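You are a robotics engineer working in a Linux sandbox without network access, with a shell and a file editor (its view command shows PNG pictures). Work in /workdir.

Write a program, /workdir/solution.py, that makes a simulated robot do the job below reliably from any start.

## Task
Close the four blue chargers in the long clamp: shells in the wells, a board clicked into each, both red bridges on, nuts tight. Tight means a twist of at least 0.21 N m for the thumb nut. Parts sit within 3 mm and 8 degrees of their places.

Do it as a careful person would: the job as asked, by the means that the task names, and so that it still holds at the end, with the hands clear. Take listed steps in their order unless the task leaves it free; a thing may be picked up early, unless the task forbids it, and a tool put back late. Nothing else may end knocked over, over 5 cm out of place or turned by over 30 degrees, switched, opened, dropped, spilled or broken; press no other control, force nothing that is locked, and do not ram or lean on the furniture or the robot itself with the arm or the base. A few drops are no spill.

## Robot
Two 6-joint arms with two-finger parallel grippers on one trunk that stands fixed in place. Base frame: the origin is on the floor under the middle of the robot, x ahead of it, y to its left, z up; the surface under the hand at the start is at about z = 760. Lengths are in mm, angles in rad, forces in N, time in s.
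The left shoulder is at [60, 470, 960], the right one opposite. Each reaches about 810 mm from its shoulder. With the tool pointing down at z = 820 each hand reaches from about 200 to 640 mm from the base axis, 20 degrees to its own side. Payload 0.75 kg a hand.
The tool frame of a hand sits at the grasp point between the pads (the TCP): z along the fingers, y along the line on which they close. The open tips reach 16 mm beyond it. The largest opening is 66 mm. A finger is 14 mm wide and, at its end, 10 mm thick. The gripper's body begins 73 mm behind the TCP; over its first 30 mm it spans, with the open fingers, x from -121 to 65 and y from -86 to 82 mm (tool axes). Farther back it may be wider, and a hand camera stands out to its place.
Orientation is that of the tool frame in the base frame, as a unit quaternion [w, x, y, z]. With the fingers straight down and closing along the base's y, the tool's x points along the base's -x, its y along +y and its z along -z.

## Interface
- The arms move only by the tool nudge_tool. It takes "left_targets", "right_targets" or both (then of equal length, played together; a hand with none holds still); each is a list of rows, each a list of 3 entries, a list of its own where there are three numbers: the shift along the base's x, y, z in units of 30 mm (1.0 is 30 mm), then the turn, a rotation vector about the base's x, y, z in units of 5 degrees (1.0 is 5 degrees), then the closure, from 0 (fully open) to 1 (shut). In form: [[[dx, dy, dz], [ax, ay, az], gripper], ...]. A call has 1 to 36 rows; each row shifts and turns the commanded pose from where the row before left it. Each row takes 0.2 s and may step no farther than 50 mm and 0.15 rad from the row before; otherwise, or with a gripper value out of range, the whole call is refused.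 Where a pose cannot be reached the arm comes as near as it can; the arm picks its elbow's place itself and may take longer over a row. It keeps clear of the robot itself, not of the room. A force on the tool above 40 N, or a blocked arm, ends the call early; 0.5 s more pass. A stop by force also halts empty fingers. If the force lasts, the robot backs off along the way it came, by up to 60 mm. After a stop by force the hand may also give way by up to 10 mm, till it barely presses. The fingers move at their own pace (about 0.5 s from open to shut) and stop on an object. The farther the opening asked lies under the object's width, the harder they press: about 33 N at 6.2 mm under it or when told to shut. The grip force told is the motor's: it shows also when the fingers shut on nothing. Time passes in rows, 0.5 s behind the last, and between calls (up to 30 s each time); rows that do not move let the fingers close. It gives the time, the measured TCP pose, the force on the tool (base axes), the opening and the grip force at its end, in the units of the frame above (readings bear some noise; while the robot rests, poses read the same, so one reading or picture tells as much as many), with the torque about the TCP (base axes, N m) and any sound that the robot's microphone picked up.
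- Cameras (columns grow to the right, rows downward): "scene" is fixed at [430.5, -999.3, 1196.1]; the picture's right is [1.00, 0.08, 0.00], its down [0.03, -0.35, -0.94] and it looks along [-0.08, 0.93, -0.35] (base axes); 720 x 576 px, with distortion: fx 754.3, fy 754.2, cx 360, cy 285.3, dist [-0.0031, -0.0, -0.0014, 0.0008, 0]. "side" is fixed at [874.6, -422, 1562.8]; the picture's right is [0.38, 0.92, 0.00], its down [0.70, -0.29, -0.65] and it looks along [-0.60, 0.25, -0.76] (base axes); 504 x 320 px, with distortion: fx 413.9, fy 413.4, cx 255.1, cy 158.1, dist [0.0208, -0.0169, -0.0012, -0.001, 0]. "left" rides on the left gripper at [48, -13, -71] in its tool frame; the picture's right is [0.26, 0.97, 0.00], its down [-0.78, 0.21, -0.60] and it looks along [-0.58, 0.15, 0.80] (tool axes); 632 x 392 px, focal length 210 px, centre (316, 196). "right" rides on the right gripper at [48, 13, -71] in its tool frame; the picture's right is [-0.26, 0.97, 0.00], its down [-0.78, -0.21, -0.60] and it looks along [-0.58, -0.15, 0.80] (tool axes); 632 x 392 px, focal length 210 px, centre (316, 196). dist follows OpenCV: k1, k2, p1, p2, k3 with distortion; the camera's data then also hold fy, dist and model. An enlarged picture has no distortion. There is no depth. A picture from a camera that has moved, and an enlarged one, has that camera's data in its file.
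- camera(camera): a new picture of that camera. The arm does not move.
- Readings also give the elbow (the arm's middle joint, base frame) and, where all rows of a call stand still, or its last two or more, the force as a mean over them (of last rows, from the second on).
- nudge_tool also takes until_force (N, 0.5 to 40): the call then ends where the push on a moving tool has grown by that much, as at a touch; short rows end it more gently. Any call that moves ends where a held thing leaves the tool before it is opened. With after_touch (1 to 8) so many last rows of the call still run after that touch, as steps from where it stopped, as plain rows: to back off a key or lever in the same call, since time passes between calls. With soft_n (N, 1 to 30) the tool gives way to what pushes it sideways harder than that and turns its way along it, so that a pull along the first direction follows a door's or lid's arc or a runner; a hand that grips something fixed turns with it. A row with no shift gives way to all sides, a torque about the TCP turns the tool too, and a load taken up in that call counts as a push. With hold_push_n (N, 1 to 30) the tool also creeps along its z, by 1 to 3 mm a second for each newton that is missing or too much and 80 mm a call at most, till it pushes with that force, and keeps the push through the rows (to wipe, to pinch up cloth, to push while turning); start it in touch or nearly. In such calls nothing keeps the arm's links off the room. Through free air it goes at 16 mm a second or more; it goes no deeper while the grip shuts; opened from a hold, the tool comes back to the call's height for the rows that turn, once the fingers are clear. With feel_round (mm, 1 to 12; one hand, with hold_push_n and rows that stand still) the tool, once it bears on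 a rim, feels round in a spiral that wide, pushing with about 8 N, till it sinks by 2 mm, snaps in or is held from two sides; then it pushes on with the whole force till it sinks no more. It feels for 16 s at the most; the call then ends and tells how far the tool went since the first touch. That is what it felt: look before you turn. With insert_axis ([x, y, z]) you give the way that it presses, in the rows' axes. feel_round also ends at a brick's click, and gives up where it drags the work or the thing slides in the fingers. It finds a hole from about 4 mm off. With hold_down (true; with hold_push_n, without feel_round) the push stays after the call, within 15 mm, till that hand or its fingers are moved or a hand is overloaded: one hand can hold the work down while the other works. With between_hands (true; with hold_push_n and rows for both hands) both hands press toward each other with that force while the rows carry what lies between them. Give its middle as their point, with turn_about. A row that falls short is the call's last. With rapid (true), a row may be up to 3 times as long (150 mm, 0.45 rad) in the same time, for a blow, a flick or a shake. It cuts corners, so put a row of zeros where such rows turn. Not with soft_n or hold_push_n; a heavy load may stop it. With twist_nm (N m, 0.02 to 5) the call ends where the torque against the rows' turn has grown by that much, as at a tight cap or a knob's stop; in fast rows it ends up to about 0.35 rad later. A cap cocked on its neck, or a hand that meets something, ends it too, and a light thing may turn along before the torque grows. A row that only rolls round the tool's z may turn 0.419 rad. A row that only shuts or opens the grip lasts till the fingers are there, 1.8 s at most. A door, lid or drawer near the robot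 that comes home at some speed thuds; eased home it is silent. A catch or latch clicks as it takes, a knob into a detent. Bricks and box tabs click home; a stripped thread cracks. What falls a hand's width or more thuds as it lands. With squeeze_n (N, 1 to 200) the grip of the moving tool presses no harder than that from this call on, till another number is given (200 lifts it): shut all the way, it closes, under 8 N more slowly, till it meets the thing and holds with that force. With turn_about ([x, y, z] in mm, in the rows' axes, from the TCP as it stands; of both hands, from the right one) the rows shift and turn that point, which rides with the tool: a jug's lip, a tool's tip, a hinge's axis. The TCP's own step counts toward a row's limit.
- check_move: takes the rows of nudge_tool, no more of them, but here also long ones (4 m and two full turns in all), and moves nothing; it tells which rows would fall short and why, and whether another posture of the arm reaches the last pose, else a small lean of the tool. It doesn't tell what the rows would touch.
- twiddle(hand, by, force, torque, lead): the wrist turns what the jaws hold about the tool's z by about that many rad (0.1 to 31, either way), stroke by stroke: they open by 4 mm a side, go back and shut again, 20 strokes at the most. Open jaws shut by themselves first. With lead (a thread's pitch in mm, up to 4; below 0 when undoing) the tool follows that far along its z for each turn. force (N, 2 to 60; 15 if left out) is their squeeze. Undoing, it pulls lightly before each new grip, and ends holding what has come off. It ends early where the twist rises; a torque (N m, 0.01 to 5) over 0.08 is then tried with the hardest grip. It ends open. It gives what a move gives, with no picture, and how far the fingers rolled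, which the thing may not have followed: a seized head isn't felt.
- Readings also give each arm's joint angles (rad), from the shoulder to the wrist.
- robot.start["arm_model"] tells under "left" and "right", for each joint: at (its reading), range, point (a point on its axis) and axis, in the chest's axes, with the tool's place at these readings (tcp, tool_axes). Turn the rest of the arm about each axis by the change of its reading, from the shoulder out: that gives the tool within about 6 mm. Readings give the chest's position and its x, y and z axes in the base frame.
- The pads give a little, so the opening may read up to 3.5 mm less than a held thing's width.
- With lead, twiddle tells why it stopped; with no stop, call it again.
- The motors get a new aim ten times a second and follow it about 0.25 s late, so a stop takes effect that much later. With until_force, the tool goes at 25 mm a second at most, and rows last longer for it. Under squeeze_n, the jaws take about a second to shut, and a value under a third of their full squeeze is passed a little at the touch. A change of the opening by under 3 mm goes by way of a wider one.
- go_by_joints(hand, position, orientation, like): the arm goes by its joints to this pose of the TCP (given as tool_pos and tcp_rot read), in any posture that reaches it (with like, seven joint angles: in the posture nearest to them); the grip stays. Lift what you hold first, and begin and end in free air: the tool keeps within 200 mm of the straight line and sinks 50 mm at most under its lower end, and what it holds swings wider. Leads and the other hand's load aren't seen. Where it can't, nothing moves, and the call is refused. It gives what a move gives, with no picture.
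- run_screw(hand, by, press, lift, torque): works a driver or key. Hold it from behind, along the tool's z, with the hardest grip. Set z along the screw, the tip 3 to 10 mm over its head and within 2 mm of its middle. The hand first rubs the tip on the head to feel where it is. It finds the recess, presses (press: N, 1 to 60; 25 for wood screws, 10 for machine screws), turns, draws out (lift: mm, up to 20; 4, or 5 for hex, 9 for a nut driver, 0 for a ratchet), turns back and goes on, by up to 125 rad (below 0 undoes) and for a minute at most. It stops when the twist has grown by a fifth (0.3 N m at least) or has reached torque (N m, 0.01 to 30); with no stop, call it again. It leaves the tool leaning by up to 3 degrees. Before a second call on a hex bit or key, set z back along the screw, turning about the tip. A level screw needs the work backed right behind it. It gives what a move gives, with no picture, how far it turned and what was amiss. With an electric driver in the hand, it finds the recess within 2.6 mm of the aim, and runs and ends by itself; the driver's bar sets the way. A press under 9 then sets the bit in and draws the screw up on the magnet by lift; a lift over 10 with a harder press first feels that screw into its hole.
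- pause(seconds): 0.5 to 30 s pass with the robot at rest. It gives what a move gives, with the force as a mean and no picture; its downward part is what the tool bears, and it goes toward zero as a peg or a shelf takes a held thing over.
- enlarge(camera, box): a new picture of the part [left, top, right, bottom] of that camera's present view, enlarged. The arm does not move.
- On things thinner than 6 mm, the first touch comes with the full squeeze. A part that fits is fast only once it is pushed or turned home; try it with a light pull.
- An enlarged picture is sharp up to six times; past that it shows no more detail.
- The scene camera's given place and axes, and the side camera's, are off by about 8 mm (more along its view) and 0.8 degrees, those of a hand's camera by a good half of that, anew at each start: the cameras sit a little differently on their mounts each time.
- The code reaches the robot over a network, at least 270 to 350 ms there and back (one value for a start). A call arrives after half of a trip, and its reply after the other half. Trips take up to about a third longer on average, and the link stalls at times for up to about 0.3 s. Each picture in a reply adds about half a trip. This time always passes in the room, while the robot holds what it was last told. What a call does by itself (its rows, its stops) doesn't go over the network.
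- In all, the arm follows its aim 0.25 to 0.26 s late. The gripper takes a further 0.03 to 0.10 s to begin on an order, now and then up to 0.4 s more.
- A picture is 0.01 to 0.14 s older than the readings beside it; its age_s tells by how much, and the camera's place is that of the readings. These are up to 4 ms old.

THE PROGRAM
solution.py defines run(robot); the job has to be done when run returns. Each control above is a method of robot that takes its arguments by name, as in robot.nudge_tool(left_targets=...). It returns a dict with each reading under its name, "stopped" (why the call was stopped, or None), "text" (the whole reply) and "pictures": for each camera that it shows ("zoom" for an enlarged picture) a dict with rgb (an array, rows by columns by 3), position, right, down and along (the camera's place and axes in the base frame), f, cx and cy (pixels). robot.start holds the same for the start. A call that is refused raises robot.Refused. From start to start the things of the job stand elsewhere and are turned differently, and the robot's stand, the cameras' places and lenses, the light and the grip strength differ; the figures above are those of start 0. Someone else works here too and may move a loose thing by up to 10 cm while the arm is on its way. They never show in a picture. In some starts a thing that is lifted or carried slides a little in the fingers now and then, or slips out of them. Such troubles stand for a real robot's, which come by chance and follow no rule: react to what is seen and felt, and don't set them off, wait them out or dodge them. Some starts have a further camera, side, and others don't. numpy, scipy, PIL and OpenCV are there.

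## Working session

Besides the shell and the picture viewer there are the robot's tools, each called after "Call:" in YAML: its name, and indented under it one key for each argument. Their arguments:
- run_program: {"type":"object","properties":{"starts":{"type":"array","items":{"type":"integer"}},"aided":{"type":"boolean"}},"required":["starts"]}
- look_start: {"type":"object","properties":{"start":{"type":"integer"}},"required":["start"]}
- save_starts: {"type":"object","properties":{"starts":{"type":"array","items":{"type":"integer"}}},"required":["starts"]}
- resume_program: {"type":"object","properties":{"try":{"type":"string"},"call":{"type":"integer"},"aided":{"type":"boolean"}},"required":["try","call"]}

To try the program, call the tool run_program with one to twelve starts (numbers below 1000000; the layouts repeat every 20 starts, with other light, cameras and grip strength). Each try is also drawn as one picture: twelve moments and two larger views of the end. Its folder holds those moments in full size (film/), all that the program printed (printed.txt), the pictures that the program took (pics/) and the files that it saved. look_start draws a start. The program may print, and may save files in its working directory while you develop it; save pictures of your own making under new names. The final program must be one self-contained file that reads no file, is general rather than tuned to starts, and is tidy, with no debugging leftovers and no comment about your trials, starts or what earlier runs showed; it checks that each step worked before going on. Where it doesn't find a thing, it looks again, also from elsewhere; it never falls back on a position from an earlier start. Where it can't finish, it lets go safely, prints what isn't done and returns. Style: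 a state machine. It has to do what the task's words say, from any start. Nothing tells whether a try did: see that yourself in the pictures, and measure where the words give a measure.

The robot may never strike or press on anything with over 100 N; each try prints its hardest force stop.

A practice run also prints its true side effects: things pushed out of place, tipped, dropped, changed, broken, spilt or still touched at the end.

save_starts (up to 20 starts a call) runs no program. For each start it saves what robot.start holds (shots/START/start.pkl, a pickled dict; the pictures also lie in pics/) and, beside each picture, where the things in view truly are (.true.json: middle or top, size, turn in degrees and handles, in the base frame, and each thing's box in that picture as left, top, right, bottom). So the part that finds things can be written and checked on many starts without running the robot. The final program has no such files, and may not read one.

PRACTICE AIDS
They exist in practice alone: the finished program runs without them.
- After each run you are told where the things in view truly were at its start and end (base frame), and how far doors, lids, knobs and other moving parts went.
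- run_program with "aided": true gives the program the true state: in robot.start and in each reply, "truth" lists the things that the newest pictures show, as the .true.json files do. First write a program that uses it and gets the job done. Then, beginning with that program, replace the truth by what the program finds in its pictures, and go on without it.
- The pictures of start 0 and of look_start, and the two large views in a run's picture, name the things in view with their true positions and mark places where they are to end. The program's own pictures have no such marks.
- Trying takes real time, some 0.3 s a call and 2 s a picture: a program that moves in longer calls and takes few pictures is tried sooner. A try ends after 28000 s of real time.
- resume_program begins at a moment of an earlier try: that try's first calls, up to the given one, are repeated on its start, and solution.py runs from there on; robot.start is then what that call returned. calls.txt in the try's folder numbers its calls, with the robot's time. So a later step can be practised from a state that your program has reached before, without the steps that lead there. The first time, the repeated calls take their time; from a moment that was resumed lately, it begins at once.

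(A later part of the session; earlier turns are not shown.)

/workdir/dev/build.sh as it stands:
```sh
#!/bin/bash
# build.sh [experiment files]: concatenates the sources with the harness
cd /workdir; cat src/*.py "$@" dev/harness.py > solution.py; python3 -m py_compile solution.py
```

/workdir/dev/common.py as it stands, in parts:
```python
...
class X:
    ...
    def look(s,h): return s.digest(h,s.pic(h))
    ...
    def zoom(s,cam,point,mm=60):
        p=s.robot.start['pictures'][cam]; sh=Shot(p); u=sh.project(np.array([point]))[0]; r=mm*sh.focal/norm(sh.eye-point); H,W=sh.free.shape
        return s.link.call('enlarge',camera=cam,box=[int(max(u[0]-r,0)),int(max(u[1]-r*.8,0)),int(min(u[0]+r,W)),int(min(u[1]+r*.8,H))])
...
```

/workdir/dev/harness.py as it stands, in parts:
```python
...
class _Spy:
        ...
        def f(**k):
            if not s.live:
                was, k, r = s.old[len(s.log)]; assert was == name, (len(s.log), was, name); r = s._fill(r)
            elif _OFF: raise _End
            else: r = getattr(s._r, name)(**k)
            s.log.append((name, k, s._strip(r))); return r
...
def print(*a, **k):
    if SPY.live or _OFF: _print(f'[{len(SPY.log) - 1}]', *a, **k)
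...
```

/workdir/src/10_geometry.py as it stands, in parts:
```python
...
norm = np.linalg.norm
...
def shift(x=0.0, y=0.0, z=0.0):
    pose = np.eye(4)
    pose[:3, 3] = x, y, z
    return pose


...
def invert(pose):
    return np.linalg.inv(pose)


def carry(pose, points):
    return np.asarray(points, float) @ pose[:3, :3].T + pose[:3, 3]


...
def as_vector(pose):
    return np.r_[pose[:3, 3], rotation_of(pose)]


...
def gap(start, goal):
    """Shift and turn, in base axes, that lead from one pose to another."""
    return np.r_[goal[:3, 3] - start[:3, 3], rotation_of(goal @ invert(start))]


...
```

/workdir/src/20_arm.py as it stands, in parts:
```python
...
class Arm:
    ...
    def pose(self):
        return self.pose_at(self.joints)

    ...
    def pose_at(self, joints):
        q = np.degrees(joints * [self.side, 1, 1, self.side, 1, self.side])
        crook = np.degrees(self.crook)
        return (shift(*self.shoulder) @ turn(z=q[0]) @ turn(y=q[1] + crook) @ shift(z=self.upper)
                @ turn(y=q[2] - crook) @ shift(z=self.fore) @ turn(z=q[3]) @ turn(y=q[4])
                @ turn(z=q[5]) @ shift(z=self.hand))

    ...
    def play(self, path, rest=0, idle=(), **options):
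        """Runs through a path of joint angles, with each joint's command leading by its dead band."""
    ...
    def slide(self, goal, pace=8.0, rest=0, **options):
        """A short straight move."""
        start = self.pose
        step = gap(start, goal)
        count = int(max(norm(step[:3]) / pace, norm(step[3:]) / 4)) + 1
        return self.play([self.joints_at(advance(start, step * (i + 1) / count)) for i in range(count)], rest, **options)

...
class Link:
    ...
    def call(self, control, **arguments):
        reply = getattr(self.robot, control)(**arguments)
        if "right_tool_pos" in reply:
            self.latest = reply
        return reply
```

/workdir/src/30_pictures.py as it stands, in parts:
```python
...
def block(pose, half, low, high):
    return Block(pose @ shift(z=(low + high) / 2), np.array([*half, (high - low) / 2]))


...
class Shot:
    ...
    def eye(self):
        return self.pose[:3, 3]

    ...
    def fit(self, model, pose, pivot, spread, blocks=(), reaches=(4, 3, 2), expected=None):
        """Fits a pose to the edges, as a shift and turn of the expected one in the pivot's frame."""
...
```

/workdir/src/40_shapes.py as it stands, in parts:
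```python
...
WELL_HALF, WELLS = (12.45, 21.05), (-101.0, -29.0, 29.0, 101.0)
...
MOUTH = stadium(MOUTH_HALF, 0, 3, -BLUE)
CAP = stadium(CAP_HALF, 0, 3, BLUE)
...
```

```bash
cd /workdir; cat dev/lib.py dev/t5.py dev/e7.py dev/e9.py dev/mont.py; ls runs/012_start12 | head -30; python3 dev/t5.py 012_start12 | tail -80
```

```text
import glob,pickle,sys,os
sys.path.insert(0,'/workdir/dev')
from mont import mont
exec(''.join(open(f).read() for f in sorted(glob.glob('/workdir/src/*.py'))))
np.set_printoptions(precision=2,suppress=True,linewidth=200)
def load(run):
    """picture number -> (picture dict with rgb, camera name, latest readings)"""
    run=run if run.startswith('/') else '/workdir/runs/'+run
    log=pickle.load(open(f'{run}/log.pkl','rb')); out={}; last=None
    if isinstance(log[0],dict):
        for e in log:
            if 'file' in e:
                p=dict(e['pic']); p['rgb']=cv2.imread(f"{run}/{e['file']}")[:,:,::-1]; out[int(e['file'][1:-4])]=(p,e.get('cam','right'),e['r'])
        return out
    for name,k,r in log:
        if 'right_tool_pos' in r: last=r
        for c,p in r['pictures'].items():
            p=dict(p); p['rgb']=cv2.imread(f"{run}/{p['file']}")[:,:,::-1]; p['truth']=r.get('truth')
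            out[int(p['file'][1:-4])]=(p,k.get('camera',c),last)
    return out
def toolpose(r,h):
    w,x,y,z=r[h+'_tcp_rot']; return frame(r[h+'_tool_pos'],Rotation.from_quat([x,y,z,w]).as_matrix())
def draw(shot,sets,k=1,box=None,mask=False):
    im=np.ascontiguousarray(np.clip(shot.rgb,0,255).astype(np.uint8)[:,:,::-1])
    if mask: im[shot.free==0,0]=120
    x0=y0=0
    if box is not None:
        x0,y0,x1,y1=[int(v) for v in box]; x0=max(x0,0); y0=max(y0,0); im=im[y0:y1,x0:x1]
    im=cv2.resize(im,None,fx=k,fy=k,interpolation=cv2.INTER_CUBIC)
    for e,col in zip(sets,[(255,0,255),(0,255,255),(0,255,0),(0,128,255)]*9):
        for u in (shot.project(e[:,:3])-[x0,y0]+.5)*k-.5:
            if abs(u).max()<5000: cv2.circle(im,tuple((u*16).round().astype(int)),16,col,-1,cv2.LINE_AA,4)
    return im
def truth(layout):
    th={}
    for f in glob.glob(f'/workdir/shots/{layout%20}/pics/*.true.json'):
        import json
        for t in json.load(open(f))['things']: th[(t['name'],tuple(t['centre']))]=t
    return list(th.values())
def plot(series,title='',size=(420,330),xl=None,yl=None,lines=False):
    W,H=size; im=np.full((H,W,3),255,np.uint8)
    X=np.concatenate([np.asarray(s[0],float) for s in series]); Y=np.concatenate([np.asarray(s[1],float) for s in series])
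    x0,x1=xl or (X.min(),X.max()+1e-9); y0,y1=yl or (Y.min(),Y.max()+1e-9)
    px=lambda x,y:(int(35+(x-x0)/(x1-x0)*(W-45)),int(H-20-(y-y0)/(y1-y0)*(H-40)))
    def ticks(a,b):
        st=10**np.floor(np.log10((b-a)/4)); st*=[k for k in(1,2,5,10) if (b-a)/(st*k)<9][0]; return np.arange(np.ceil(a/st),np.floor(b/st)+1)*st
    for t in ticks(x0,x1): cv2.line(im,px(t,y0),px(t,y1),(220,220,220)); cv2.putText(im,f'{t:g}',(px(t,y0)[0]-10,H-5),0,.35,(0,0,0))
    for t in ticks(y0,y1): cv2.line(im,px(x0,t),px(x1,t),(220,220,220)); cv2.putText(im,f'{t:g}',(2,px(x0,t)[1]+4),0,.35,(0,0,0))
    for (xs,ys),c in zip(series,[(200,0,0),(0,0,220),(0,150,0),(0,140,220),(160,0,160),(0,0,0)]*9):
        p=[px(x,y) for x,y in zip(xs,ys)]
        for a in p: cv2.circle(im,a,2,c,-1)
        if lines: cv2.polylines(im,[np.array(p)],False,c)
    cv2.putText(im,title,(60,14),0,.45,(0,0,0)); return im
from lib import *
from t2 import hands
def track(run,h='right'):
    log=pickle.load(open(f'/workdir/runs/{run}/log.pkl','rb'))
    P,link,H=hands('006_start20'); R=H[h]
    r0=log[0][2] if not isinstance(log[0],dict) else None
    C=toolpose(r0,h); qr=R.joints_at(C); qc=qr.copy(); out=[]
    for i,(name,k,r) in enumerate(log[1:],1):
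        if name!='nudge_tool' or h+'_targets' not in k: continue
        for row in k[h+'_targets']: C=advance(C,np.r_[np.array(row[0])*30,np.array(row[1])*5])
        c=R.joints_at(C); q=R.joints_at(toolpose(r,h)); out.append((i,c-qc,q-qr,c-q,q,r,k)); qc,qr=c,q
    return out
if __name__=='__main__':
    f=lambda v:' '.join(f'{x*1000:6.1f}' if abs(x)<.5 else '   big' for x in v)
    for i,dc,dq,e,q,r,k in track(sys.argv[1]): print(f'{i:3d}',len(k['right_targets']),f(dc),'|',f(dq),'|',f(e),np.array(r['right_contact_force']),r['stopped'] or '')
def main(robot):
    x=X(robot); x.survey(); R=x.R; A=x.A
    pick(x,R,'shell',0)
    well=lambda:A.pose('clamp')@shift(y=WELLS[3])
    R.sweep(well()@shift(z=130)@invert(x.held))
    foot=x.held@shift(z=-42)
    R.settle(well()@shift(z=25),foot,1.5,3); x.look(R)
    lower(x,R,well()@shift(z=3),foot,step=6,tag='near'); print(R.settle(well()@shift(z=3),foot))
    lower(x,R,well()@shift(z=-30),foot,tag='in',dead=.7); x.zoom('scene',carry(well(),[0,0,20]),50)
    R.set_opening(34); x.show(R,'open'); x.held=None; x.wells[3]=1; raise_(x,R,25); s=x.look(R)
    f=s.fit(lambda e:MOUTH,well()@shift(z=28),well()@shift(z=28),[2,2,6,.5,.5,3],reaches=(8,5,3,2)); print('seated',f.support,as_vector(invert(well())@f.pose))
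    R.slide(shift(z=60)@R.pose,pace=20)
    pick(x,R,'board',0); x.zoom('scene',carry(R.pose,[0,0,25]),35); x.zoom('side',carry(R.pose,[0,0,25]),35)
    x.link.call('enlarge',camera='right',box=[230,70,410,182])
    g=R.pose; R.sweep(shift(*g[:3,3])@turn(z=0)@DOWN); x.zoom('scene',carry(R.pose,[0,0,25]),35); x.zoom('side',carry(R.pose,[0,0,25]),35)
    R.sweep(well()@shift(z=28+80)@invert(x.held)); x.look(R)
def trim2(self,goal,point,gain,rows,use4=False):
    joints,here=self.joints,self.pose@point
    miss=gap(here,goal); miss[:2]*=gain
    slopes=np.transpose([gap(here,self.pose_at(joints+.001*u)@point) for u in np.eye(6)])
    w=1/np.array([.3,.3,.5,3,3,.5]); used=np.array([1,1,0,use4,1,1],bool); ch=np.zeros(6)
    ch[used]=np.linalg.lstsq(slopes[:,used]*w[:,None],miss*w,rcond=None)[0]
    if ch[1]<1 and ch[1]>-5:
        used[1]=False; w[2]=0; ch[:]=0; ch[used]=np.linalg.lstsq(slopes[:,used]*w[:,None],miss*w,rcond=None)[0]
    self.play([joints+ch/1000*(i+1)/rows for i in range(rows)] if rows==1 else [joints+ch/1000]+[joints+ch/1000]*(rows-1),idle=[2])
def main(robot):
    link=Link(robot); R=Hand(link,'right'); pt=shift(3,0,42)
    for pos in((470,-120,860),(420,-400,860)):
        goal=shift(*pos)@turn(z=-90)@DOWN@pt; rad=np.array(pos[:2])-R.shoulder[:2]; rad/=norm(rad); B=np.array([rad,[-rad[1],rad[0]]])
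        for gain,rows,step in((1,1,3),(.6,1,3),(.6,1,1.5),(.6,3,3)):
            E=[]
            for rep in range(2):
                R.sweep(shift(z=90)@goal@invert(pt)); R.slide(shift(z=32)@goal@invert(pt),pace=20)
                for i in range(12):
                    z=-gap(R.pose@pt,goal)[2]
                    trim2(R,shift(z=z-(step if i>2 else 0))@goal,pt,gain,rows); e=-gap(R.pose@pt,goal); E.append([*(B@e[:2]),e[2]-z,norm(e[3:5]),e[5]])
            E=np.array(E).reshape(2,12,5); D=E[:,3:].reshape(-1,5)
            print(pos,gain,rows,step,'rms',np.sqrt((D**2).mean(0)),'dz',D[:,2].mean().round(2),D[:,2].std().round(2),'rad',E[0,:,0].round(1),'tan',E[0,:,1].round(1))
import sys,cv2,numpy as np
def mont(files,out,cols=3,scale=1,labels=None):
    ims=[cv2.imread(f) if isinstance(f,str) else f for f in files]
    H=max(i.shape[0] for i in ims);W=max(i.shape[1] for i in ims)
    L=[]
    for k,(f,i) in enumerate(zip(files,ims)):
        c=np.zeros((H,W,3),np.uint8); c[:i.shape[0],:i.shape[1]]=i
        lab=labels[k] if labels else (f.split('/')[-1][:-4] if isinstance(f,str) else str(k))
        cv2.putText(c,lab,(5,20),0,0.6,(0,255,255),2); L.append(c)
    while len(L)%cols: L.append(np.zeros((H,W,3),np.uint8))
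    m=np.vstack([np.hstack(L[i:i+cols]) for i in range(0,len(L),cols)])
    if scale!=1: m=cv2.resize(m,None,fx=scale,fy=scale,interpolation=cv2.INTER_AREA)
    cv2.imwrite(out,m)
if __name__=='__main__':
    d=sys.argv[1]; cols=int(sys.argv[2]); sc=float(sys.argv[3])
    mont([f'{d}/p{int(n):03d}.png' for n in sys.argv[4:]],'/workdir/tmp/m.png',cols,sc)
calls.txt
film
film.png
log.pkl
p001.png
p002.png
p003.png
p004.png
pics
printed.txt
solution.py
145 1   -0.9   -0.0    0.2   -0.1    1.4    2.0 |   -0.6    0.2   -0.2    0.0    0.1    5.1 |  -13.4   12.0   -1.0   20.2  -10.5  -17.8 [-0.1 -0.1  1.5] 
146 1   -0.5   11.9   -0.4    0.1   -5.7   -6.8 |   -1.1    8.0    0.6   -0.1   -1.4   -1.1 |  -12.9   15.8   -2.0   20.3  -14.8  -23.6 [-2.7  0.4  1.2] 
147 1    0.4    8.2    0.6    0.1   -5.8   -2.8 |   -2.3    9.6   -0.2   -0.0   -9.4   -2.3 |  -10.2   14.4   -1.2   20.4  -11.3  -24.1 [0.6 1.7 2. ] 
148 1    2.6    9.6   -0.2   -0.0   -3.1   -1.3 |    1.2    6.8    1.2   -2.6   -4.6   -3.1 |   -8.8   17.2   -2.6   23.1   -9.7  -22.3 [0.1 0.1 2.6] 
149 1    2.4    8.0    1.3   -0.1   -4.8    9.8 |   -1.2   11.5    0.2    3.2   -5.0    2.7 |   -5.2   13.8   -1.5   19.7   -9.5  -15.2 [-0.3 -0.5  2.3] 
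150 1    1.3   11.5    0.1    0.1   -6.5   -4.3 |   -0.2   11.7    0.3   -0.1   -4.8   -3.0 |   -3.7   13.6   -1.7   19.9  -11.2  -16.6 [-0.2 -1.2  3. ] 
151 1    1.5   11.7    0.3    0.0   -7.7    1.8 |    2.4    5.8    4.1   -1.9  -11.0    2.0 |   -4.6   19.5   -5.5   21.8   -7.9  -16.8 [ 1.3 -0.4  2.4] 
152 1    0.8    8.1    4.0    0.1   -8.2    2.6 |    0.3    7.2    1.7    0.7   -6.1    1.3 |   -4.1   20.4   -3.2   21.2  -10.0  -15.5 [1.1 0.3 3.8] 
153 1    0.3    8.1    1.7    0.1   -7.5    0.1 |   -0.3    3.8    4.8    1.3  -10.2   -3.9 |   -3.5   24.7   -6.3   20.0   -7.3  -11.6 [ 1.2 -0.3  3.2] 
154 1    0.0    8.1    4.7    0.1   -9.8    2.6 |    0.2    6.2    0.7    0.1   -6.9    5.8 |   -3.7   26.6   -2.3   19.9  -10.2  -14.8 [-1.8 -1.3  9.1] 
155 5    2.4 -189.1 -108.8   -8.4  234.7    9.0 |    5.7 -141.2 -106.3   -5.1  232.5   11.4 |   -7.0  -21.3   -4.8   16.6   -8.0  -17.2 [-0.6 -0.6 -4.3] 
156 3   -4.8   96.9  116.9    1.8 -190.0  -13.0 |   -0.7   58.3  103.9   -1.3 -175.0   -8.5 |  -11.1   17.3    8.2   19.8  -23.1  -21.7 [1.  0.6 2.9] 
157 1   -1.0   -0.0   -4.8    0.1   -5.1    4.9 |   -1.5    2.6    1.0    0.0  -10.8   -1.5 |  -10.7   14.7    2.4   19.8  -17.3  -15.4 [ 1.2 -0.2  2.7] 
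158 1   -0.2   -0.0    1.1   -0.1   -0.3    3.1 |   -1.8    0.4    2.2   -0.6   -5.4   -1.5 |   -9.0   14.3    1.2   20.4  -12.2  -10.8 [1.6 1.6 2.2] 
159 1    2.2   -0.0    2.3   -0.1    0.8    4.0 |   -0.1    0.1    1.5   -0.0   -1.5    8.4 |   -6.7   14.2    2.0   20.3   -9.9  -15.1 [-1.  -1.   1.7] 
160 1    1.7   11.3    1.3    0.1   -8.4   -7.2 |   -0.2    6.8    0.4    1.3   -1.7   -3.7 |   -4.8   18.7    2.9   19.2  -16.7  -18.7 [ 1.3 -0.4  3.6] 
161 1    0.9    8.3    0.3    0.0   -4.7   -2.0 |    0.4    5.7    3.7   -2.0  -10.4    1.5 |   -4.4   21.3   -0.5   21.2  -11.0  -22.2 [ 1.  -0.4  3.1] 
162 1    1.3    8.3    3.5    0.1   -9.2   -1.8 |   -0.1    9.8    0.5    1.3   -4.7   -5.0 |   -3.0   19.9    2.5   20.0  -15.5  -19.0 [ 1.2 -0.3  3.7] 
163 1    0.9    9.8    0.4    0.0   -5.5    4.3 |    3.3    9.6    1.1   -2.0   -4.6    4.4 |   -5.4   20.1    1.8   22.0  -16.4  -19.1 [ 0.9 -0.2  2.9] 
164 1   -0.8    9.7    1.0    0.0   -6.0    1.8 |   -0.9    9.6    0.3    1.3   -4.3   -1.5 |   -5.3   20.1    2.6   20.8  -18.0  -15.8 [ 1.6 -0.2  1.6] 
165 1   -0.6    9.7    0.1    0.1   -6.5    1.0 |   -0.4    8.9    4.4   -0.0  -13.4   -0.4 |   -5.5   20.9   -1.7   20.9  -11.1  -14.4 [ 0.9 -0.7  2.8] 
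166 1   -0.1    9.0    4.3    0.2  -12.0    1.1 |    0.3   10.0    4.1    0.6  -11.3   -1.4 |   -6.0   19.9   -1.5   20.4  -11.8  -11.9 [1.3 0.3 3.4] 
167 1   -0.9   10.1    3.9    0.2  -12.1    2.0 |    0.7    9.2   -0.3   -0.6   -4.4   11.0 |   -7.6   20.8    2.8   21.1  -19.5  -20.9 [-2.9 -2.2  8.3] 
168 1   -1.0    9.3   -0.6    0.2   -6.8   -8.1 |    0.0    0.4    0.6   -0.7   -3.7   -1.0 |   -8.7   29.8    1.6   22.0  -22.6  -28.0 [-6.4 -2.5 14.9] 
169 5   -2.7 -181.2 -123.7    1.3  256.7   -4.1 |   -4.9 -132.8 -110.1    3.8  238.0  -15.3 |   -6.4  -18.6  -12.0   19.5   -3.9  -16.7 [-0.1  0.7 -4.6] 
170 3    4.2   97.4  104.5   -0.4 -176.8    3.1 |    0.6   60.8   90.9    2.2 -165.1   -0.7 |   -2.8   18.0    1.6   17.0  -15.6  -13.0 [1.8 0.8 2.6] 
171 1    0.1    0.0   -4.7    0.1   -3.4    2.8 |    1.4    3.6    0.6   -1.3   -2.6    2.1 |   -4.1   14.4   -3.7   18.3  -16.4  -12.2 [-2.1 -0.9  0.7] 
172 1   -0.7   -0.0    0.7    0.0   -3.4    2.4 |    1.2    0.4    1.0   -0.6  -11.4    4.3 |   -6.1   13.9   -4.0   18.9   -8.3  -14.1 [ 0.3 -0.7  2.6] 
173 1   -1.5   -0.0    1.0   -0.0    2.5   -2.0 |   -0.5   -0.0    0.8   -0.0   -0.8    6.6 |   -7.1   14.0   -3.9   18.9   -5.1  -22.7 [-1.  -0.3  2.7] 
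174 1   -0.9    8.1    0.7    0.0    0.4   -7.7 |   -0.0    3.5    0.0   -0.6    0.9   -3.9 |   -7.9   18.6   -3.3   19.6   -5.5  -26.4 [-0.1 -0.4  1.7] 
175 1   -0.4    4.1   -0.0    0.1   -3.0   -3.3 |    0.9    6.3   -0.5   -0.0    1.3   -3.4 |   -9.2   16.4   -2.8   19.7   -9.9  -26.3 [ 0.2 -0.8  2.4] 
176 1   -0.8    6.3   -0.5    0.0   -4.2    1.4 |   -0.7    7.1    0.4    0.6   -4.7   -2.5 |   -9.3   15.6   -3.7   19.1   -9.4  -22.5 [-0.1 -0.4  2.3] 
177 1   -0.6    7.0    0.5   -0.0   -4.2    3.7 |    0.0    5.4    2.0   -0.7   -3.0    0.4 |  -10.0   17.2   -5.3   19.7  -10.6  -19.2 [-3.  -0.7  0.5] 
178 1   -0.4    5.4    2.0    0.0   -5.1    2.3 |    0.6    5.8   -0.6   -0.7   -0.8    1.0 |  -11.1   16.8   -2.7   20.4  -14.9  -17.8 [-1.4 -0.8  2.4] 
179 1   -0.6    5.8   -0.6    0.0   -5.6    2.1 |   -0.4    7.4    1.5    0.7   -6.1    4.9 |  -11.3   15.2   -4.7   19.8  -14.4  -20.6 [-2.5 -0.8  1.4] 
180 1   -0.6    7.5    1.3    0.1   -6.0   -7.4 |   -2.9    7.0   -0.8    2.6   -9.5   -7.1 |   -9.0   15.7   -2.6   17.4  -10.9  -20.9 [0.6 0.7 1.9] 
181 1    0.5    7.0   -0.8   -0.0   -2.7    0.4 |    0.6    4.4    1.4   -2.0   -7.0    1.7 |   -9.1   18.3   -4.8   19.3   -6.7  -22.2 [-1.   0.6  1.1] 
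182 1    1.0    4.4    1.4   -0.1   -0.3    1.1 |   -0.7    5.4   -1.1    1.3    1.3   -1.4 |   -7.4   17.3   -2.3   18.0   -8.3  -19.7 [0.8 0.1 2.8] 
183 4    3.0 -159.3 -116.9   -4.5  222.4    9.0 |   -0.3 -127.3  -94.1   -3.1  207.6   -1.5 |   -4.1  -14.6  -25.0   16.6    6.5   -9.2 [-0.8 -1.  -4.7] 
184 3    2.6  105.4  104.3    2.5 -176.2    1.8 |    5.7   69.2   83.1   -1.3 -157.9    9.3 |   -7.1   21.6   -3.8   20.3  -11.8  -16.7 [1.7 1.  2.1] 
185 1   -2.1    0.1   -7.0    0.1   -1.3   -2.2 |    0.2    7.6   -0.3   -1.9   -1.2    1.2 |   -9.4   14.1  -10.6   22.4  -11.9  -20.0 [-3.4  0.4  0.5] 
186 1   -0.8    0.0   -0.3    0.1   -2.3   -0.7 |   -0.9   -0.6    0.8    1.9   -6.3   -1.9 |   -9.2   14.7  -11.7   20.5   -7.8  -18.9 [-3.4 -1.   0.2] 
187 1   -0.9   -0.0    0.8   -0.0    1.4   -1.0 |   -1.5    0.4   -1.0    0.0    0.6   -2.9 |   -8.7   14.3   -9.9   20.5   -7.0  -16.9 [-5.5 -0.3  0.6] 
188 1    0.3   11.4   -1.0   -0.1   -0.9    3.1 |   -1.2   10.1    0.8    0.6   -0.9   -1.5 |   -7.1   15.6  -11.7   19.8   -7.0  -12.3 [-6.5  0.3 -0.8] 
189 1    1.2   10.0    0.8    0.0   -7.6    2.0 |    0.8    7.8   -2.2   -2.6   -2.3    2.2 |   -6.8   17.8   -8.7   22.4  -12.3  -12.6 [-2.7 -0.2  2.1] 
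190 1    1.8    7.8   -2.2   -0.0   -2.1    2.5 |   -0.3    9.0    0.8    0.0   -2.5    6.7 |   -4.6   16.5  -11.7   22.3  -11.9  -16.8 [-4.3 -0.5  1. ] 
191 1    1.4    9.0    0.6    0.1   -4.2   -7.3 |    0.8    3.6    0.6    3.2   -4.8   -8.0 |   -4.0   21.9  -11.6   19.3  -11.3  -16.1 [-2.7 -0.5  2.3] 
192 1   -0.7    4.0    0.6   -0.0   -3.4    2.0 |   -1.2    5.3   -0.7    1.3   -6.3   -3.2 |   -3.6   20.6  -10.4   18.0   -8.4  -10.8 [-1.8  0.1  2. ] 
193 1   -0.1    5.3   -0.7   -0.1   -0.0    2.9 |    0.9   12.5   -1.6   -0.7    0.8    1.3 |   -4.5   13.4   -9.4   18.7   -9.2   -9.3 [-7.2 -1.  -0.3] 
194 1   -0.7   12.4   -1.7   -0.0   -4.5    2.5 |    0.4   10.9   -1.3   -1.1   -0.8   12.3 |   -5.7   14.9   -9.8   19.7  -12.9  -19.1 [-5.4 -0.4  1.6] 
195 1   -0.5   10.9   -1.4    0.2   -4.2   -8.9 |   -0.2    7.6   -0.0   -0.8   -3.1   -5.4 |   -6.0   18.2  -11.2   20.7  -14.0  -22.6 [-4.3 -0.7  1.1] 
196 1    0.2    7.5   -0.1    0.1   -4.9   -2.8 |   -0.3    6.2   -1.2   -0.1  -12.2   -5.9 |   -5.4   19.5  -10.1   20.9   -6.7  -19.5 [-2.8 -0.2  1.8] 
197 5   -1.3 -179.3 -100.7    1.5  208.9    6.0 |   -1.5 -142.8  -93.2    5.2  200.5   -3.8 |   -5.3  -17.0  -17.6   17.2    1.7   -9.8 [-0.3  0.1 -3.3] 
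198 3    1.2   99.6  118.9   -2.3 -180.0    1.1 |    0.1   61.0  105.1   -0.4 -168.9   -0.2 |   -4.1   21.5   -3.8   15.3   -9.5   -8.5 [2.2 0.4 3.1] 
199 3   -0.9    0.0   -4.2    0.1   -2.9    2.4 |    0.3    5.3    3.0   -2.0   -2.2    9.8 |   -5.3   16.2  -11.0   17.3  -10.2  -15.9 [-4.7 -0.8  0.7] 
200 3    0.1    0.1    2.9    0.1   -5.8   -5.8 |    0.1    1.0   -1.0   -1.3   -5.5   -7.7 |   -5.4   15.3   -7.0   18.7  -10.5  -14.0 [-2.1  0.4  2.3] 
201 3    0.6   -0.1   -0.9   -0.0   -2.0    7.3 |   -0.6    1.0   -0.2   -0.0   -0.8    7.9 |   -4.1   14.3   -7.7   18.7  -11.8  -14.6 [-4.6 -0.8  1.2] 
202 3    0.9   15.4   -0.4    0.0   -4.9   -6.5 |    0.6   14.4    0.2   -0.7   -2.9   -3.3 |   -3.8   15.3   -8.3   19.5  -13.8  -17.8 [-5.6 -2.   1.2] 
203 3    0.7   14.3    0.1    0.0   -7.6   -0.8 |    0.1    9.9   -1.0    0.7  -13.4    1.2 |   -3.2   19.8   -7.3   18.8   -8.0  -19.8 [-0.4  0.2  2.8] 
204 3    0.4    9.9   -1.0    0.0   -4.1   -2.5 |    0.8   11.7   -0.8   -0.8    0.7   -4.5 |   -3.6   18.0   -7.5   19.6  -12.9  -17.9 [-2.  -1.1  1.9] 
205 3    0.3   11.6   -0.7   -0.1   -5.6    6.8 |    0.8   10.9    1.9   -1.3  -11.1    4.4 |   -4.1   18.7  -10.2   20.8   -7.4  -15.5 [-0.7 -0.6  1.9] 
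206 3    0.2   10.8    1.9    0.1   -9.5    0.0 |    1.4   14.8   -1.9   -0.7   -8.4    1.8 |   -5.4   14.8   -6.4   21.6   -8.5  -17.2 [-2.9 -0.4  1.7] 
207 3   -0.9   14.7   -2.0   -0.0   -3.7   -0.9 |   -0.8   11.5    1.8    0.6   -3.3   -1.1 |   -5.5   18.0  -10.2   21.0   -8.8  -17.0 [-1.3  0.1  2.4] 
208 3   -0.4   11.5    1.7    0.1   -9.7   -0.6 |    0.5    5.0   -0.4   -0.7   -7.4    0.9 |   -6.3   24.4   -8.1   21.7  -11.2  -18.4 [-2.4 -1.5  9.3] 
209 3   -0.5    8.1   -0.4    0.0   -3.6   -0.5 |   -0.3    0.4   -0.2   -0.0   -0.2   -0.3 |   -6.5   32.1   -8.3   21.8  -14.5  -18.6 [-7.7 -0.1 11.4] 
210 3   -0.2    8.1   -0.4   -0.0   -2.2   -0.2 |   -0.1    0.7   -0.7   -0.0   -0.0   -0.1 |   -6.6   39.5   -8.0   21.8  -16.7  -18.7 [-9.2 -1.9 15.7] 
211 5   -3.1 -192.4 -105.3    1.6  236.4   -0.6 |   -3.6 -132.6 -107.2    6.9  227.0   -4.0 |   -6.1  -20.3   -6.1   16.5   -7.4  -15.3 [-0.7  0.8 -4.1] 
212 3    2.7   86.4  117.7   -2.9 -184.1   -3.3 |    0.4   51.0  103.1   -5.4 -171.8   -5.9 |   -3.8   15.2    8.5   18.9  -19.6  -12.7 [1.1 0.6 1.5] 
213 3    1.7   -0.0   -6.9   -0.0   -1.5    7.2 |    0.5    3.2    2.1    0.6   -2.5   11.5 |   -2.6   12.0   -0.5   18.2  -18.6  -17.0 [-3.9 -1.4 -0.2] 
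214 3    0.8    0.1    2.0    0.2   -3.4   -7.6 |    0.6   -0.1    0.2   -0.6  -10.1   -7.6 |   -2.4   12.2    1.4   19.0  -12.0  -17.0 [0.4 0.1 2.2] 
215 3    0.8   -0.1    0.2   -0.2    3.1    7.5 |    1.0    0.8    0.4   -1.3    0.5    4.6 |   -2.6   11.2    1.2   20.2   -9.4  -14.1 [ 1.6 -0.5  1.6] 
216 3    0.6   12.1    0.3   -0.0   -3.3    0.8 |   -0.0    1.3    4.0    0.6   -2.5   -0.4 |   -1.9   22.0   -2.4   19.5  -10.2  -12.9 [ 0.9 -0.2  2.8] 
217 3    0.4    8.3    3.9    0.1   -9.3    0.2 |    2.7   11.5    2.7   -0.7   -9.7    3.1 |   -4.3   18.8   -1.2   20.3   -9.7  -15.8 [2.  0.4 2.9] 
218 3   -2.0   11.6    2.5    0.1   -9.8   -2.2 |    0.2   10.0    3.6    1.3   -8.1   -0.5 |   -6.4   20.4   -2.4   19.1  -11.4  -17.6 [1.6 0.5 3.4] 
219 3   -2.2   10.2    3.4    0.1   -9.9   -2.8 |    0.9   13.8    2.5   -2.0  -10.2    2.0 |   -9.5   16.7   -1.5   21.2  -11.1  -22.4 [ 1.8 -0.4  2.3] 
220 3   -1.5   13.9    2.3    0.1  -10.9   -1.7 |   -0.6   13.2    2.6    0.6  -13.0   -0.9 |  -10.4   17.5   -1.8   20.7   -9.0  -23.2 [1.3 0.2 3.3] 
221 3   -1.3   13.3    2.4    0.1  -12.1   -1.6 |    0.1   13.3    0.5   -0.0   -6.5    0.1 |  -11.8   17.5    0.1   20.9  -14.6  -24.9 [0.4 0.5 2.6] 
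222 3   -1.4   13.4    0.3    0.0   -7.5   -1.5 |   -0.4    4.0    1.4   -0.0   -5.3   -0.3 |  -12.8   26.9   -0.9   20.9  -16.8  -26.0 [0.7 0.  8.9] 
223 3   -1.1    8.2    1.2    0.1   -7.0   -1.3 |   -0.8   -0.4    2.1    0.7   -6.2   -1.2 |  -13.1   35.5   -1.9   20.3  -17.6  -26.1 [-1.8  0.6 15.9] 
224 3   -0.9    8.3    1.8    0.0   -5.3   -1.0 |   -3.3    0.9   -0.6    4.7   -2.5   -6.0 |  -10.7   42.9    0.5   15.7  -20.4  -21.1 [-6.4  1.3 20.7] 
```

```bash
cd /workdir; cat runs/010_start12/printed.txt | cut -c1-400; tail -3 runs/010_start12/calls.txt; diff <(cat src/*.py dev/common.py dev/e7.py dev/harness.py) runs/010_start12/solution.py
```

```text
[2] p003.png tg 0.91/235 m0 [ 0.02 -0.    4.18  0.13 -0.85 -0.  ]
[2] p005.png
[8] p002.png cg 0.89/220 m1 [-0.06 -0.01 -2.31  1.13 -2.2   0.01]
[8] p006.png cl 0.74/247 m2 [-0.96  2.25  2.94  1.5  -1.81  0.45]
[8] p007.png cl 0.95/256 m1 [ 1.52  0.35 -0.55 -0.21  0.07 -0.17] tg 0.90/382 m3 [-4.38 -3.43 -0.38 -0.25  1.41  0.37]
[8] p008.png cl 0.92/241 m1 [-1.19 -0.49  0.99 -0.18 -0.23 -0.03]
[8] [[   0.19    0.31    0.04   -1.48    0.28    0.82]
 [  -2.19    2.48   -4.67    0.12    0.01    0.03]
 [  -0.05    0.24    0.09    0.75   -0.21    0.26]
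 [  -0.51    1.84   17.06   -0.11    0.23   -0.04]
 [ 459.02 -332.41    0.19  443.37  -14.48    0.17]]
[13] p009.png cl 0.78/218 m1 [ 0.75  0.72 -0.55 -0.17  0.22 -0.05] tl 0.85/135 m2 [-0.2   1.05 -1.   -0.16  0.2  -0.03]
[13] shell 1.0 [-0.04  0.53  0.07 -0.11  0.01  0.16]
[17] reach (-1.6 -1.2 z18.8 t0.7 F-9,-9,0.1) (0.3 -0.6 z10.3 t0.2 F3,1,1.4) (-1.9 -1.2 z2.2 t0.1 F1,1,3.2) (-2.5 -1.3 z-4.4 t0.6 F-9,-8,0.4)
[24] True
[25] shut [ 0.3   0.11 -1.25  0.24 -0.    0.06] F [-5.29 -4.43  0.68] w 19.3  
[29] raise (3.3 1.7 z8.2 t0.4 F-2.3) (2.9 1.1 z14.5 t0.6 F-2.6) (-1.6 -0.8 z18.0 t0.6 F-2.5) (-0.5 0.5 z25.1 t0.3 F-4.2)
[31] p010.png cl 0.81/168 m1 [-0.46  0.65  0.33 -0.24  0.08  0.07] tl 0.87/137 m3 [0.87 0.18 0.22 0.01 0.1  0.24]
[31] held 0.9618044133771931 [ 0.14  0.58  0.31 -1.17  0.   -0.02]
[36] p011.png cl 0.78/138 m1 [-0.44 -1.28 -0.97  0.    0.19 -0.11]
[40] near (1.7 0.3 z18.6 t0.2 F2,1,2.5) (-0.7 -0.9 z10.8 t0.3 F0,-0,2.2) (-1.7 -0.2 z3.5 t0.3 F2,0,2.8) (-0.9 0.3 z-1.9 t0.1 F2,1,2.0)
[48] False
[57] in (0.5 -2.3 z33.8 t0.1 F1,1,2.3) (0.2 -1.2 z31.7 t0.2 F0,-0,1.8) (-0.9 -0.6 z28.0 t0.3 F-1,-0,2.0) (0.2 -0.9 z25.0 t0.4 F1,1,2.5) (-0.2 -0.9 z19.7 t0.1 F-7,-5,0.8) (0.2 -0.6 z15.5 t0.3 F-7,-4,-0.1) (1.0 1.5 z14.6 t0.3 F-2,0,4.2) (1.1 1.7 z13.6 t0.4 F-1,-0,9.7) (1.2 1.7 z13.5 t0.4 F-0,-0,16.3)
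[59] open [ 460.3  -231.5   822.39] F [1.35 1.06 0.3 ] w 34.3  
[65] raise (-0.9 -0.8 z1.2 t0.6 F-2.0) (0.2 -0.3 z3.5 t0.1 F-3.2) (0.7 0.8 z9.3 t0.4 F-4.3) (-0.5 0.2 z15.1 t0.2 F-4.4) (-1.1 -0.1 z22.3 t0.1 F-3.6) (0.5 0.9 z27.4 t0.2 F-3.9)
[66] p013.png cl 0.81/171 m0 [ 0.04 -0.16  0.01 -0.07  0.06  0.06]
[66] seated 1.0 [ 0.75  1.34 26.92 -0.04 -0.01  0.68]
[71] p014.png cl 0.75/106 m0 [-0.24  1.42  0.19  0.08 -0.03  0.13] tl 0.93/82 m4 [0.37 1.69 1.   0.12 0.16 0.22]
[71] board 0.8666666666666667 [ 0.47  0.5   0.   -0.04 -0.01  0.35]
[74] reach (-2.5 -1.2 z13.6 t0.7 F-7,-6,0.6) (-0.3 0.2 z4.0 t0.3 F1,2,3.0) (-2.6 -1.8 z-2.3 t0.5 F-7,-6,0.4)
[82] False
[83] shut [ 0.22 -1.01 -0.92 -0.16 -0.01 -0.13] F [ 4.92  4.87 -0.69] w 15.9  
[87] raise (0.2 0.3 z7.1 t0.3 F-3.2) (-0.3 -0.4 z12.5 t0.2 F-4.9) (-0.1 -0.5 z18.5 t0.2 F-4.8) (0.4 0.6 z26.6 t0.4 F-3.0)
[89] p015.png tl 1.00/80 m0 [-0.27 -0.19  0.37 -0.02  0.18  0.16]
[89] held 0.75 [-0.77  0.53  0.97 -2.12  0.02 -0.  ]
[97] p021.png cl 0.83/95 m1 [-0.07 -0.89 -0.16  0.01  0.1  -0.08]
real time 137 calls 97 pics 21
95 122.0 s enlarge
96 126.5 s nudge_tool
97 126.8 s camera
173c173
<     def play(self, path, rest=0, idle=(), **options):
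---
>     def play(self, path, rest=0, **options):
182d181
<             lead[list(idle)] = 0
```

```bash
cd /workdir; python3 dev/mont.py runs/010_start12 2 1 16 17 18 21
```

```text
(no output)
```

View /workdir/tmp/m.png

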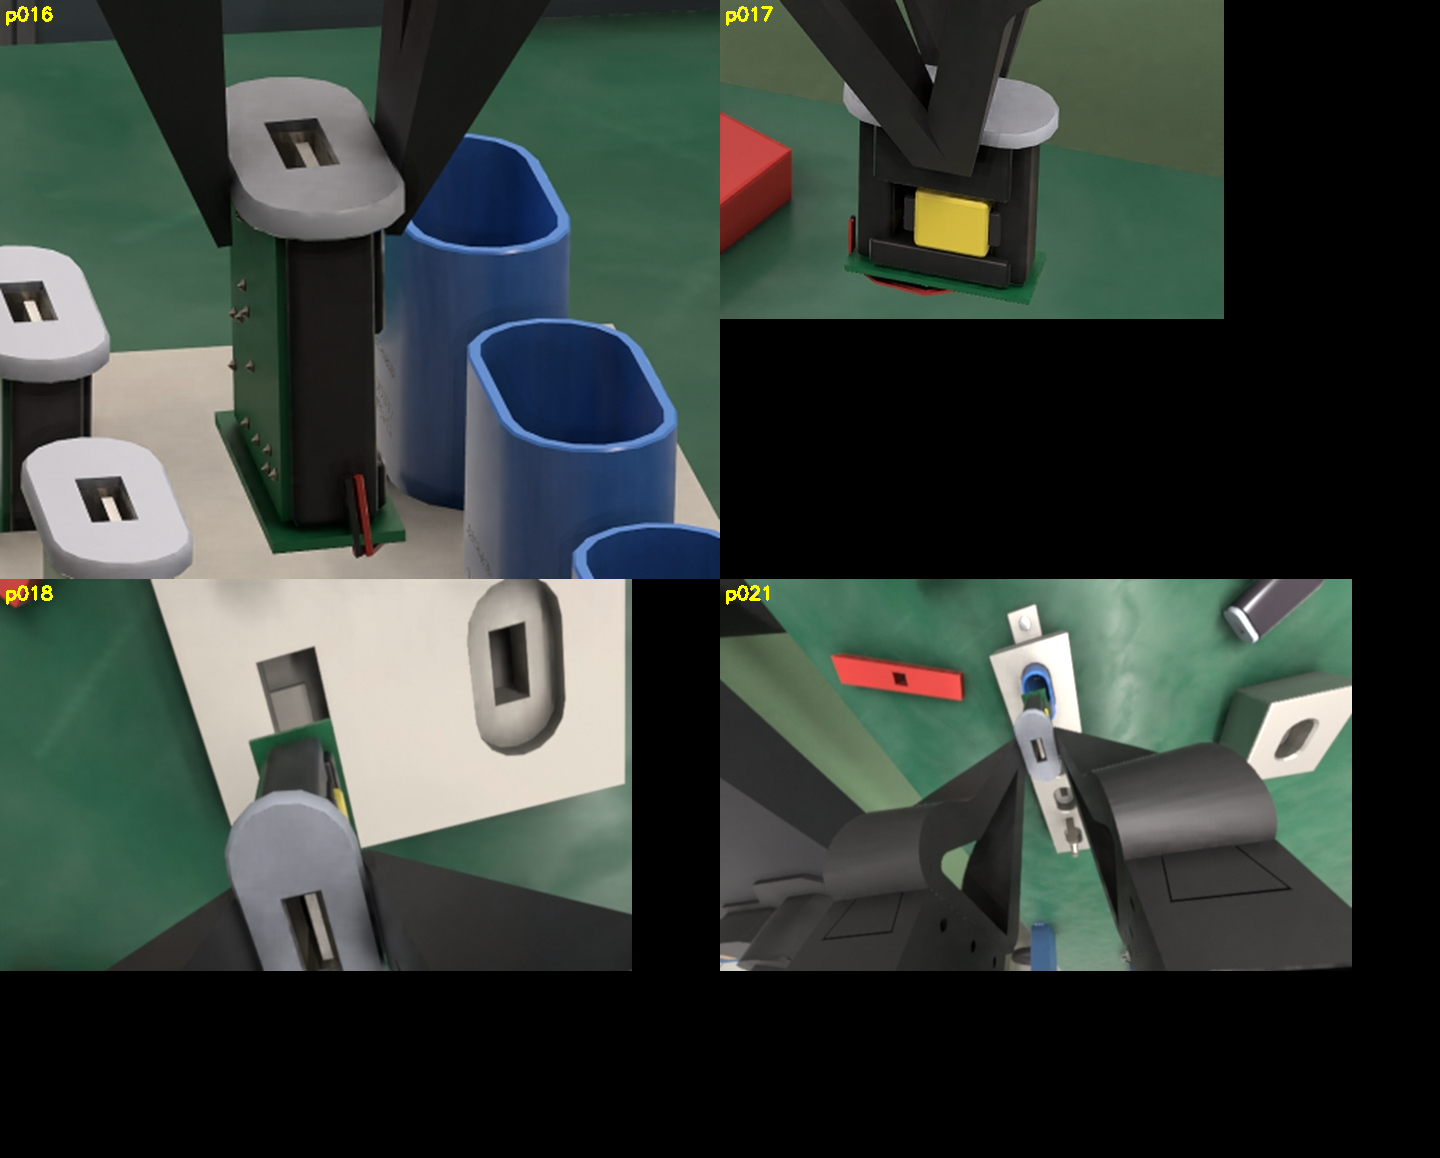

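```bash
cd /workdir; cat > dev/fine.py <<'EOF'
def steer(h,goal,point,gain=.6,**o):
    joints,here=h.joints,h.pose@point
    miss=gap(here,goal); miss[:2]*=gain; miss[3:]*=gain
    slopes=np.transpose([gap(here,h.pose_at(joints+.001*u)@point) for u in np.eye(6)])
    w=1/np.array([.3,.3,.5,2,2,.7]); used=np.array([1,1,0,1,1,1],bool); ch=np.zeros(6)
    ch[used]=np.linalg.lstsq(slopes[:,used]*w[:,None],miss*w,rcond=None)[0]
    if abs(miss[2])<.5:
        used[1]=False; w[2]=0; ch[:]=0; ch[used]=np.linalg.lstsq(slopes[:,used]*w[:,None],miss*w,rcond=None)[0]
    return h.play([joints+ch/1000],idle=[2],**o)
def heard(x):
    t=x.link.latest['text']; return [l for l in t.split('\n') if 'sound' in l or 'hear' in l or 'click' in l or 'microph' in l]
def go(x,h,goal,point,step=2,limit=10,gain=.6,tag='',n=40,dead=0):
    out=[]
    for i in range(n):
        e=-gap(h.pose@point,goal)
        if abs(e[2])<.7: break
        d=norm(e[:2]); keep=min(dead/max(d,1e-6),1)
        steer(h,shift(e[0]*keep,e[1]*keep,e[2]-np.clip(e[2],-step,step))@goal,point,gain)
        e=-gap(h.pose@point,goal); F=h.force
        out.append(f'({e[0]:.1f} {e[1]:.1f} z{e[2]:.1f} t{norm(e[3:]):.1f} F{F[0]:.0f},{F[1]:.0f},{F[2]:.1f}{heard(x) or ""})')
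        if F[2]>3+limit: break
    print(tag,*out)
def hold(x,h,goal,point,tol=.4,n=8,tag='hold'):
    out=[]
    for i in range(n):
        e=-gap(h.pose@point,goal)
        out.append(f'({e[0]:.1f} {e[1]:.1f} z{e[2]:.1f} t{norm(e[3:]):.1f})')
        if norm(e[:2])<tol: break
        steer(h,shift(z=e[2])@goal,point)
    print(tag,*out)
def tell(x,names,r=None):
    for t in (r or x.link.latest).get('truth') or []:
        if any(n in t['name'] for n in names): print('   truth',t['name'],t['centre'],t['size'],t.get('yaw'),t.get('tilt'))
EOF
sed 's/^def main/def first/; $s/$/\n    return x/' dev/e7.py > dev/e7b.py
cat > dev/e10.py <<'EOF'
REPLAY=('010_start12',97)
def main(robot):
    x=first(robot); R=x.R; A=x.A
    well=lambda:A.pose('clamp')@shift(y=WELLS[3])
    rim=well()@shift(z=26.5); foot=x.held@shift(z=-40)
    s=x.look(R); f=s.fit(lambda e:CAP,s.tool@x.held,s.tool@x.held,[1,2,1,2,.5,.5]); print('held',f.support,as_vector(invert(s.tool@x.held)@f.pose))
    R.slide(rim@shift(z=14)@invert(foot)); 
    s=x.look(R); f=s.fit(lambda e:MOUTH,well()@shift(z=26.5),well()@shift(z=26.5),[2,2,.5,.5,.5,3],[block(s.tool@x.held,(9,19),-42,1)]); print('rim',f.support,f.count,as_vector(invert(well())@f.pose))
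    x.link.call('enlarge',camera='right',box=[230,70,410,182])
    rim=well()@shift(*as_vector(invert(well())@f.pose)[:2],26.5)
    go(x,R,rim@shift(z=3),foot,tag='near'); hold(x,R,rim@shift(z=3),foot)
    r=x.zoom('scene',carry(rim,[0,0,10]),35); print(r.keys()); x.zoom('side',carry(rim,[0,0,10]),35)
    go(x,R,rim@shift(z=-28),foot,tag='in',dead=.3,limit=8)
    x.zoom('scene',carry(rim,[0,0,10]),35); x.zoom('side',carry(rim,[0,0,10]),35); print(x.link.latest['text'])
EOF
dev/build.sh dev/common.py dev/fine.py dev/e7b.py dev/e10.py
```

```text
(no output)
```

Call:
resume_program:
  try: "010_start12"
  call: 97

```text
start 12: the program ran to its end; ended at 157 s after 30 calls; force stops 0; side effects: lot board is still touched; picture: runs/013_start12/film.png
truly, at the start (base frame, mm): blue shell middle [472.0, 80.0, 793.0], turned -90.0 degrees; blue shell middle [472.0, 20.0, 793.0], turned -90.0 degrees; blue shell middle [472.0, -40.0, 793.0], turned -90.0 degrees; blue shell middle [472.0, -100.0, 793.0], turned -90.0 degrees; red bridge middle [331.0, -9.0, 767.0], turned 129.0 degrees; red bridge middle [340.0, -194.0, 767.0], turned 157.0 degrees; tested board middle [418.0, 80.0, 791.0], turned -90.0 degrees; tested board middle [418.0, 20.0, 791.0], turned -90.0 degrees; tested board middle [418.0, -40.0, 791.0], turned -90.0 degrees; tested board middle [418.0, -100.0, 791.0], turned -90.0 degrees; thumb nut middle [302.0, -388.0, 768.0], turned 41.0 degrees; thumb nut middle [364.0, -403.0, 768.0], turned -41.0 degrees; grey kit tray middle [445.0, -10.0, 774.0], turned -90.0 degrees; fitted charger board middle [617.0, -114.0, 770.0], turned -105.0 degrees; fitted charger board middle [641.0, -216.0, 770.0], turned -50.0 degrees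; charger middle [628.0, -117.0, 770.0], turned -105.0 degrees
truly, at the end (base frame, mm): blue shell middle [472.0, 81.0, 793.0], turned -89.0 degrees; blue shell middle [472.0, 21.0, 793.0], turned -89.0 degrees; blue shell middle [473.0, -39.0, 793.0], turned -89.0 degrees; blue shell middle [460.0, -227.0, 793.0], turned -90.0 degrees; red bridge middle [331.0, -9.0, 767.0], turned 129.0 degrees; red bridge middle [340.0, -194.0, 767.0], turned 157.0 degrees; tested board middle [418.0, 80.0, 791.0], turned -89.0 degrees; tested board middle [418.0, 20.0, 791.0], turned -89.0 degrees; tested board middle [419.0, -40.0, 791.0], turned -89.0 degrees; tested board middle [460.0, -226.0, 817.0], turned -90.0 degrees; thumb nut middle [302.0, -388.0, 768.0], turned 41.0 degrees; thumb nut middle [364.0, -403.0, 768.0], turned -41.0 degrees; fitted charger board middle [641.0, -216.0, 770.0], turned -50.0 degrees; charger middle [650.0, -208.0, 770.0], turned -50.0 degrees; fitted charger board middle [617.0, -114.0, 770.0], turned -105.0 degrees; charger middle [628.0, -117.0, 770.0], turned -105.0 degrees
truly, parts that move: tester power button slides from 0 (shut) to 3 (open) mm: -0 at the start, -0 to -0 on the way, -0 at the end
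[97] p021.png cl 0.83/95 m1 [-0.07 -0.89 -0.16  0.01  0.1  -0.08]
[98] p022.png cl 0.87/94 m0 [-0.16 -0.08  0.5   0.05  0.07 -0.01]
[98] held 0.4769015842013889 [-0.82  1.17  0.29 -0.61 -0.    0.08]
[100] p023.png cl 0.80/101 m0 [ 0.02 -0.07 -0.41 -0.01  0.08  0.01]
[100] rim 1.0 15 [ 0.54  2.17 26.46 -0.01  0.   -0.64]
[107] near (-0.0 -2.6 z11.7 t0.6 F1,0,1.2) (0.3 -2.2 z10.4 t0.8 F2,1,2.8) (-0.8 -1.4 z8.4 t0.7 F0,0,1.1) (-0.1 -0.5 z5.9 t0.8 F1,0,2.6) (-0.1 -0.4 z3.6 t0.9 F1,1,2.4) (-0.8 0.0 z-0.4 t0.6 F-1,-1,0.3)
[112] hold (-0.8 0.0 z-0.4 t0.6) (-1.3 0.1 z-2.3 t0.5) (-1.4 -0.0 z-2.5 t0.5) (-1.1 0.2 z-2.7 t0.6) (-0.9 0.2 z-3.1 t0.6) (0.1 0.3 z-4.0 t0.9)
[113] dict_keys(['stopped', 'text', '11.43 times; it has an f, cx and cy of its own', 'pictures'])
[125] in (-1.0 -0.7 z20.1 t0.3 F-5,-2,0.2) (-0.6 -0.3 z16.0 t0.4 F-0,0,2.1) (-0.7 -0.7 z11.4 t0.2 F-1,-0,0.9) (-0.9 -0.8 z8.3 t0.2 F2,1,2.9) (-1.6 -1.0 z5.0 t0.6 F2,2,2.4) (-0.8 -1.7 z0.8 t0.1 F2,1,2.0) (-1.3 -1.4 z-1.9 t0.2 F1,-0,2.3) (-1.6 -0.2 z-2.3 t0.1 F5,2,-2.6) (-1.7 -0.2 z-2.1 t0.1 F3,2,-3.3) (-1.8 -0.0 z-1.4 t0.4 F4,3,-3.0) (-0.6 0.4 z-0.1 t0.5 F9,4,-1.6)
[127] t: 155.4
left_tool_pos: [300.0, 302.9, 1086.2]
left_tcp_rot: [0.002, 0.13, 0.992, -0.009]
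left_contact_force: [0.2, -0.3, -0.7]
left_ft_torque: [0.03, 0.01, 0.0]
left_width: 66.1
left_finger_force: 0.0
left_joint angles: [0.597, -0.227, 0.0, 1.73, 0.016, 1.627, 0.337]
left_elbow: [51.9, 476.5, 1266.0]
right_tool_pos: [458.0, -228.6, 842.9]
right_tcp_rot: [-0.009, 0.705, 0.709, 0.01]
right_contact_force: [8.6, 3.8, -1.6]
right_ft_torque: [-0.07, 0.21, 0.01]
right_width: 15.9
right_finger_force: 24.6
right_joint angles: [0.536, 0.522, 0.0, 1.564, 0.028, 1.04, 2.086]
right_elbow: [232.1, -365.1, 1190.5]
right joints allow a turn about the tool's z of: [0.873, -5.061]
chest position: [0.2, -0.1, 960.1]
chest axes: [[1.0, 0.0, 0.0], [0.0, 1.0, 0.0], [0.0, 0.0, 1.0]]
real time 45 calls 127 pics 28
```

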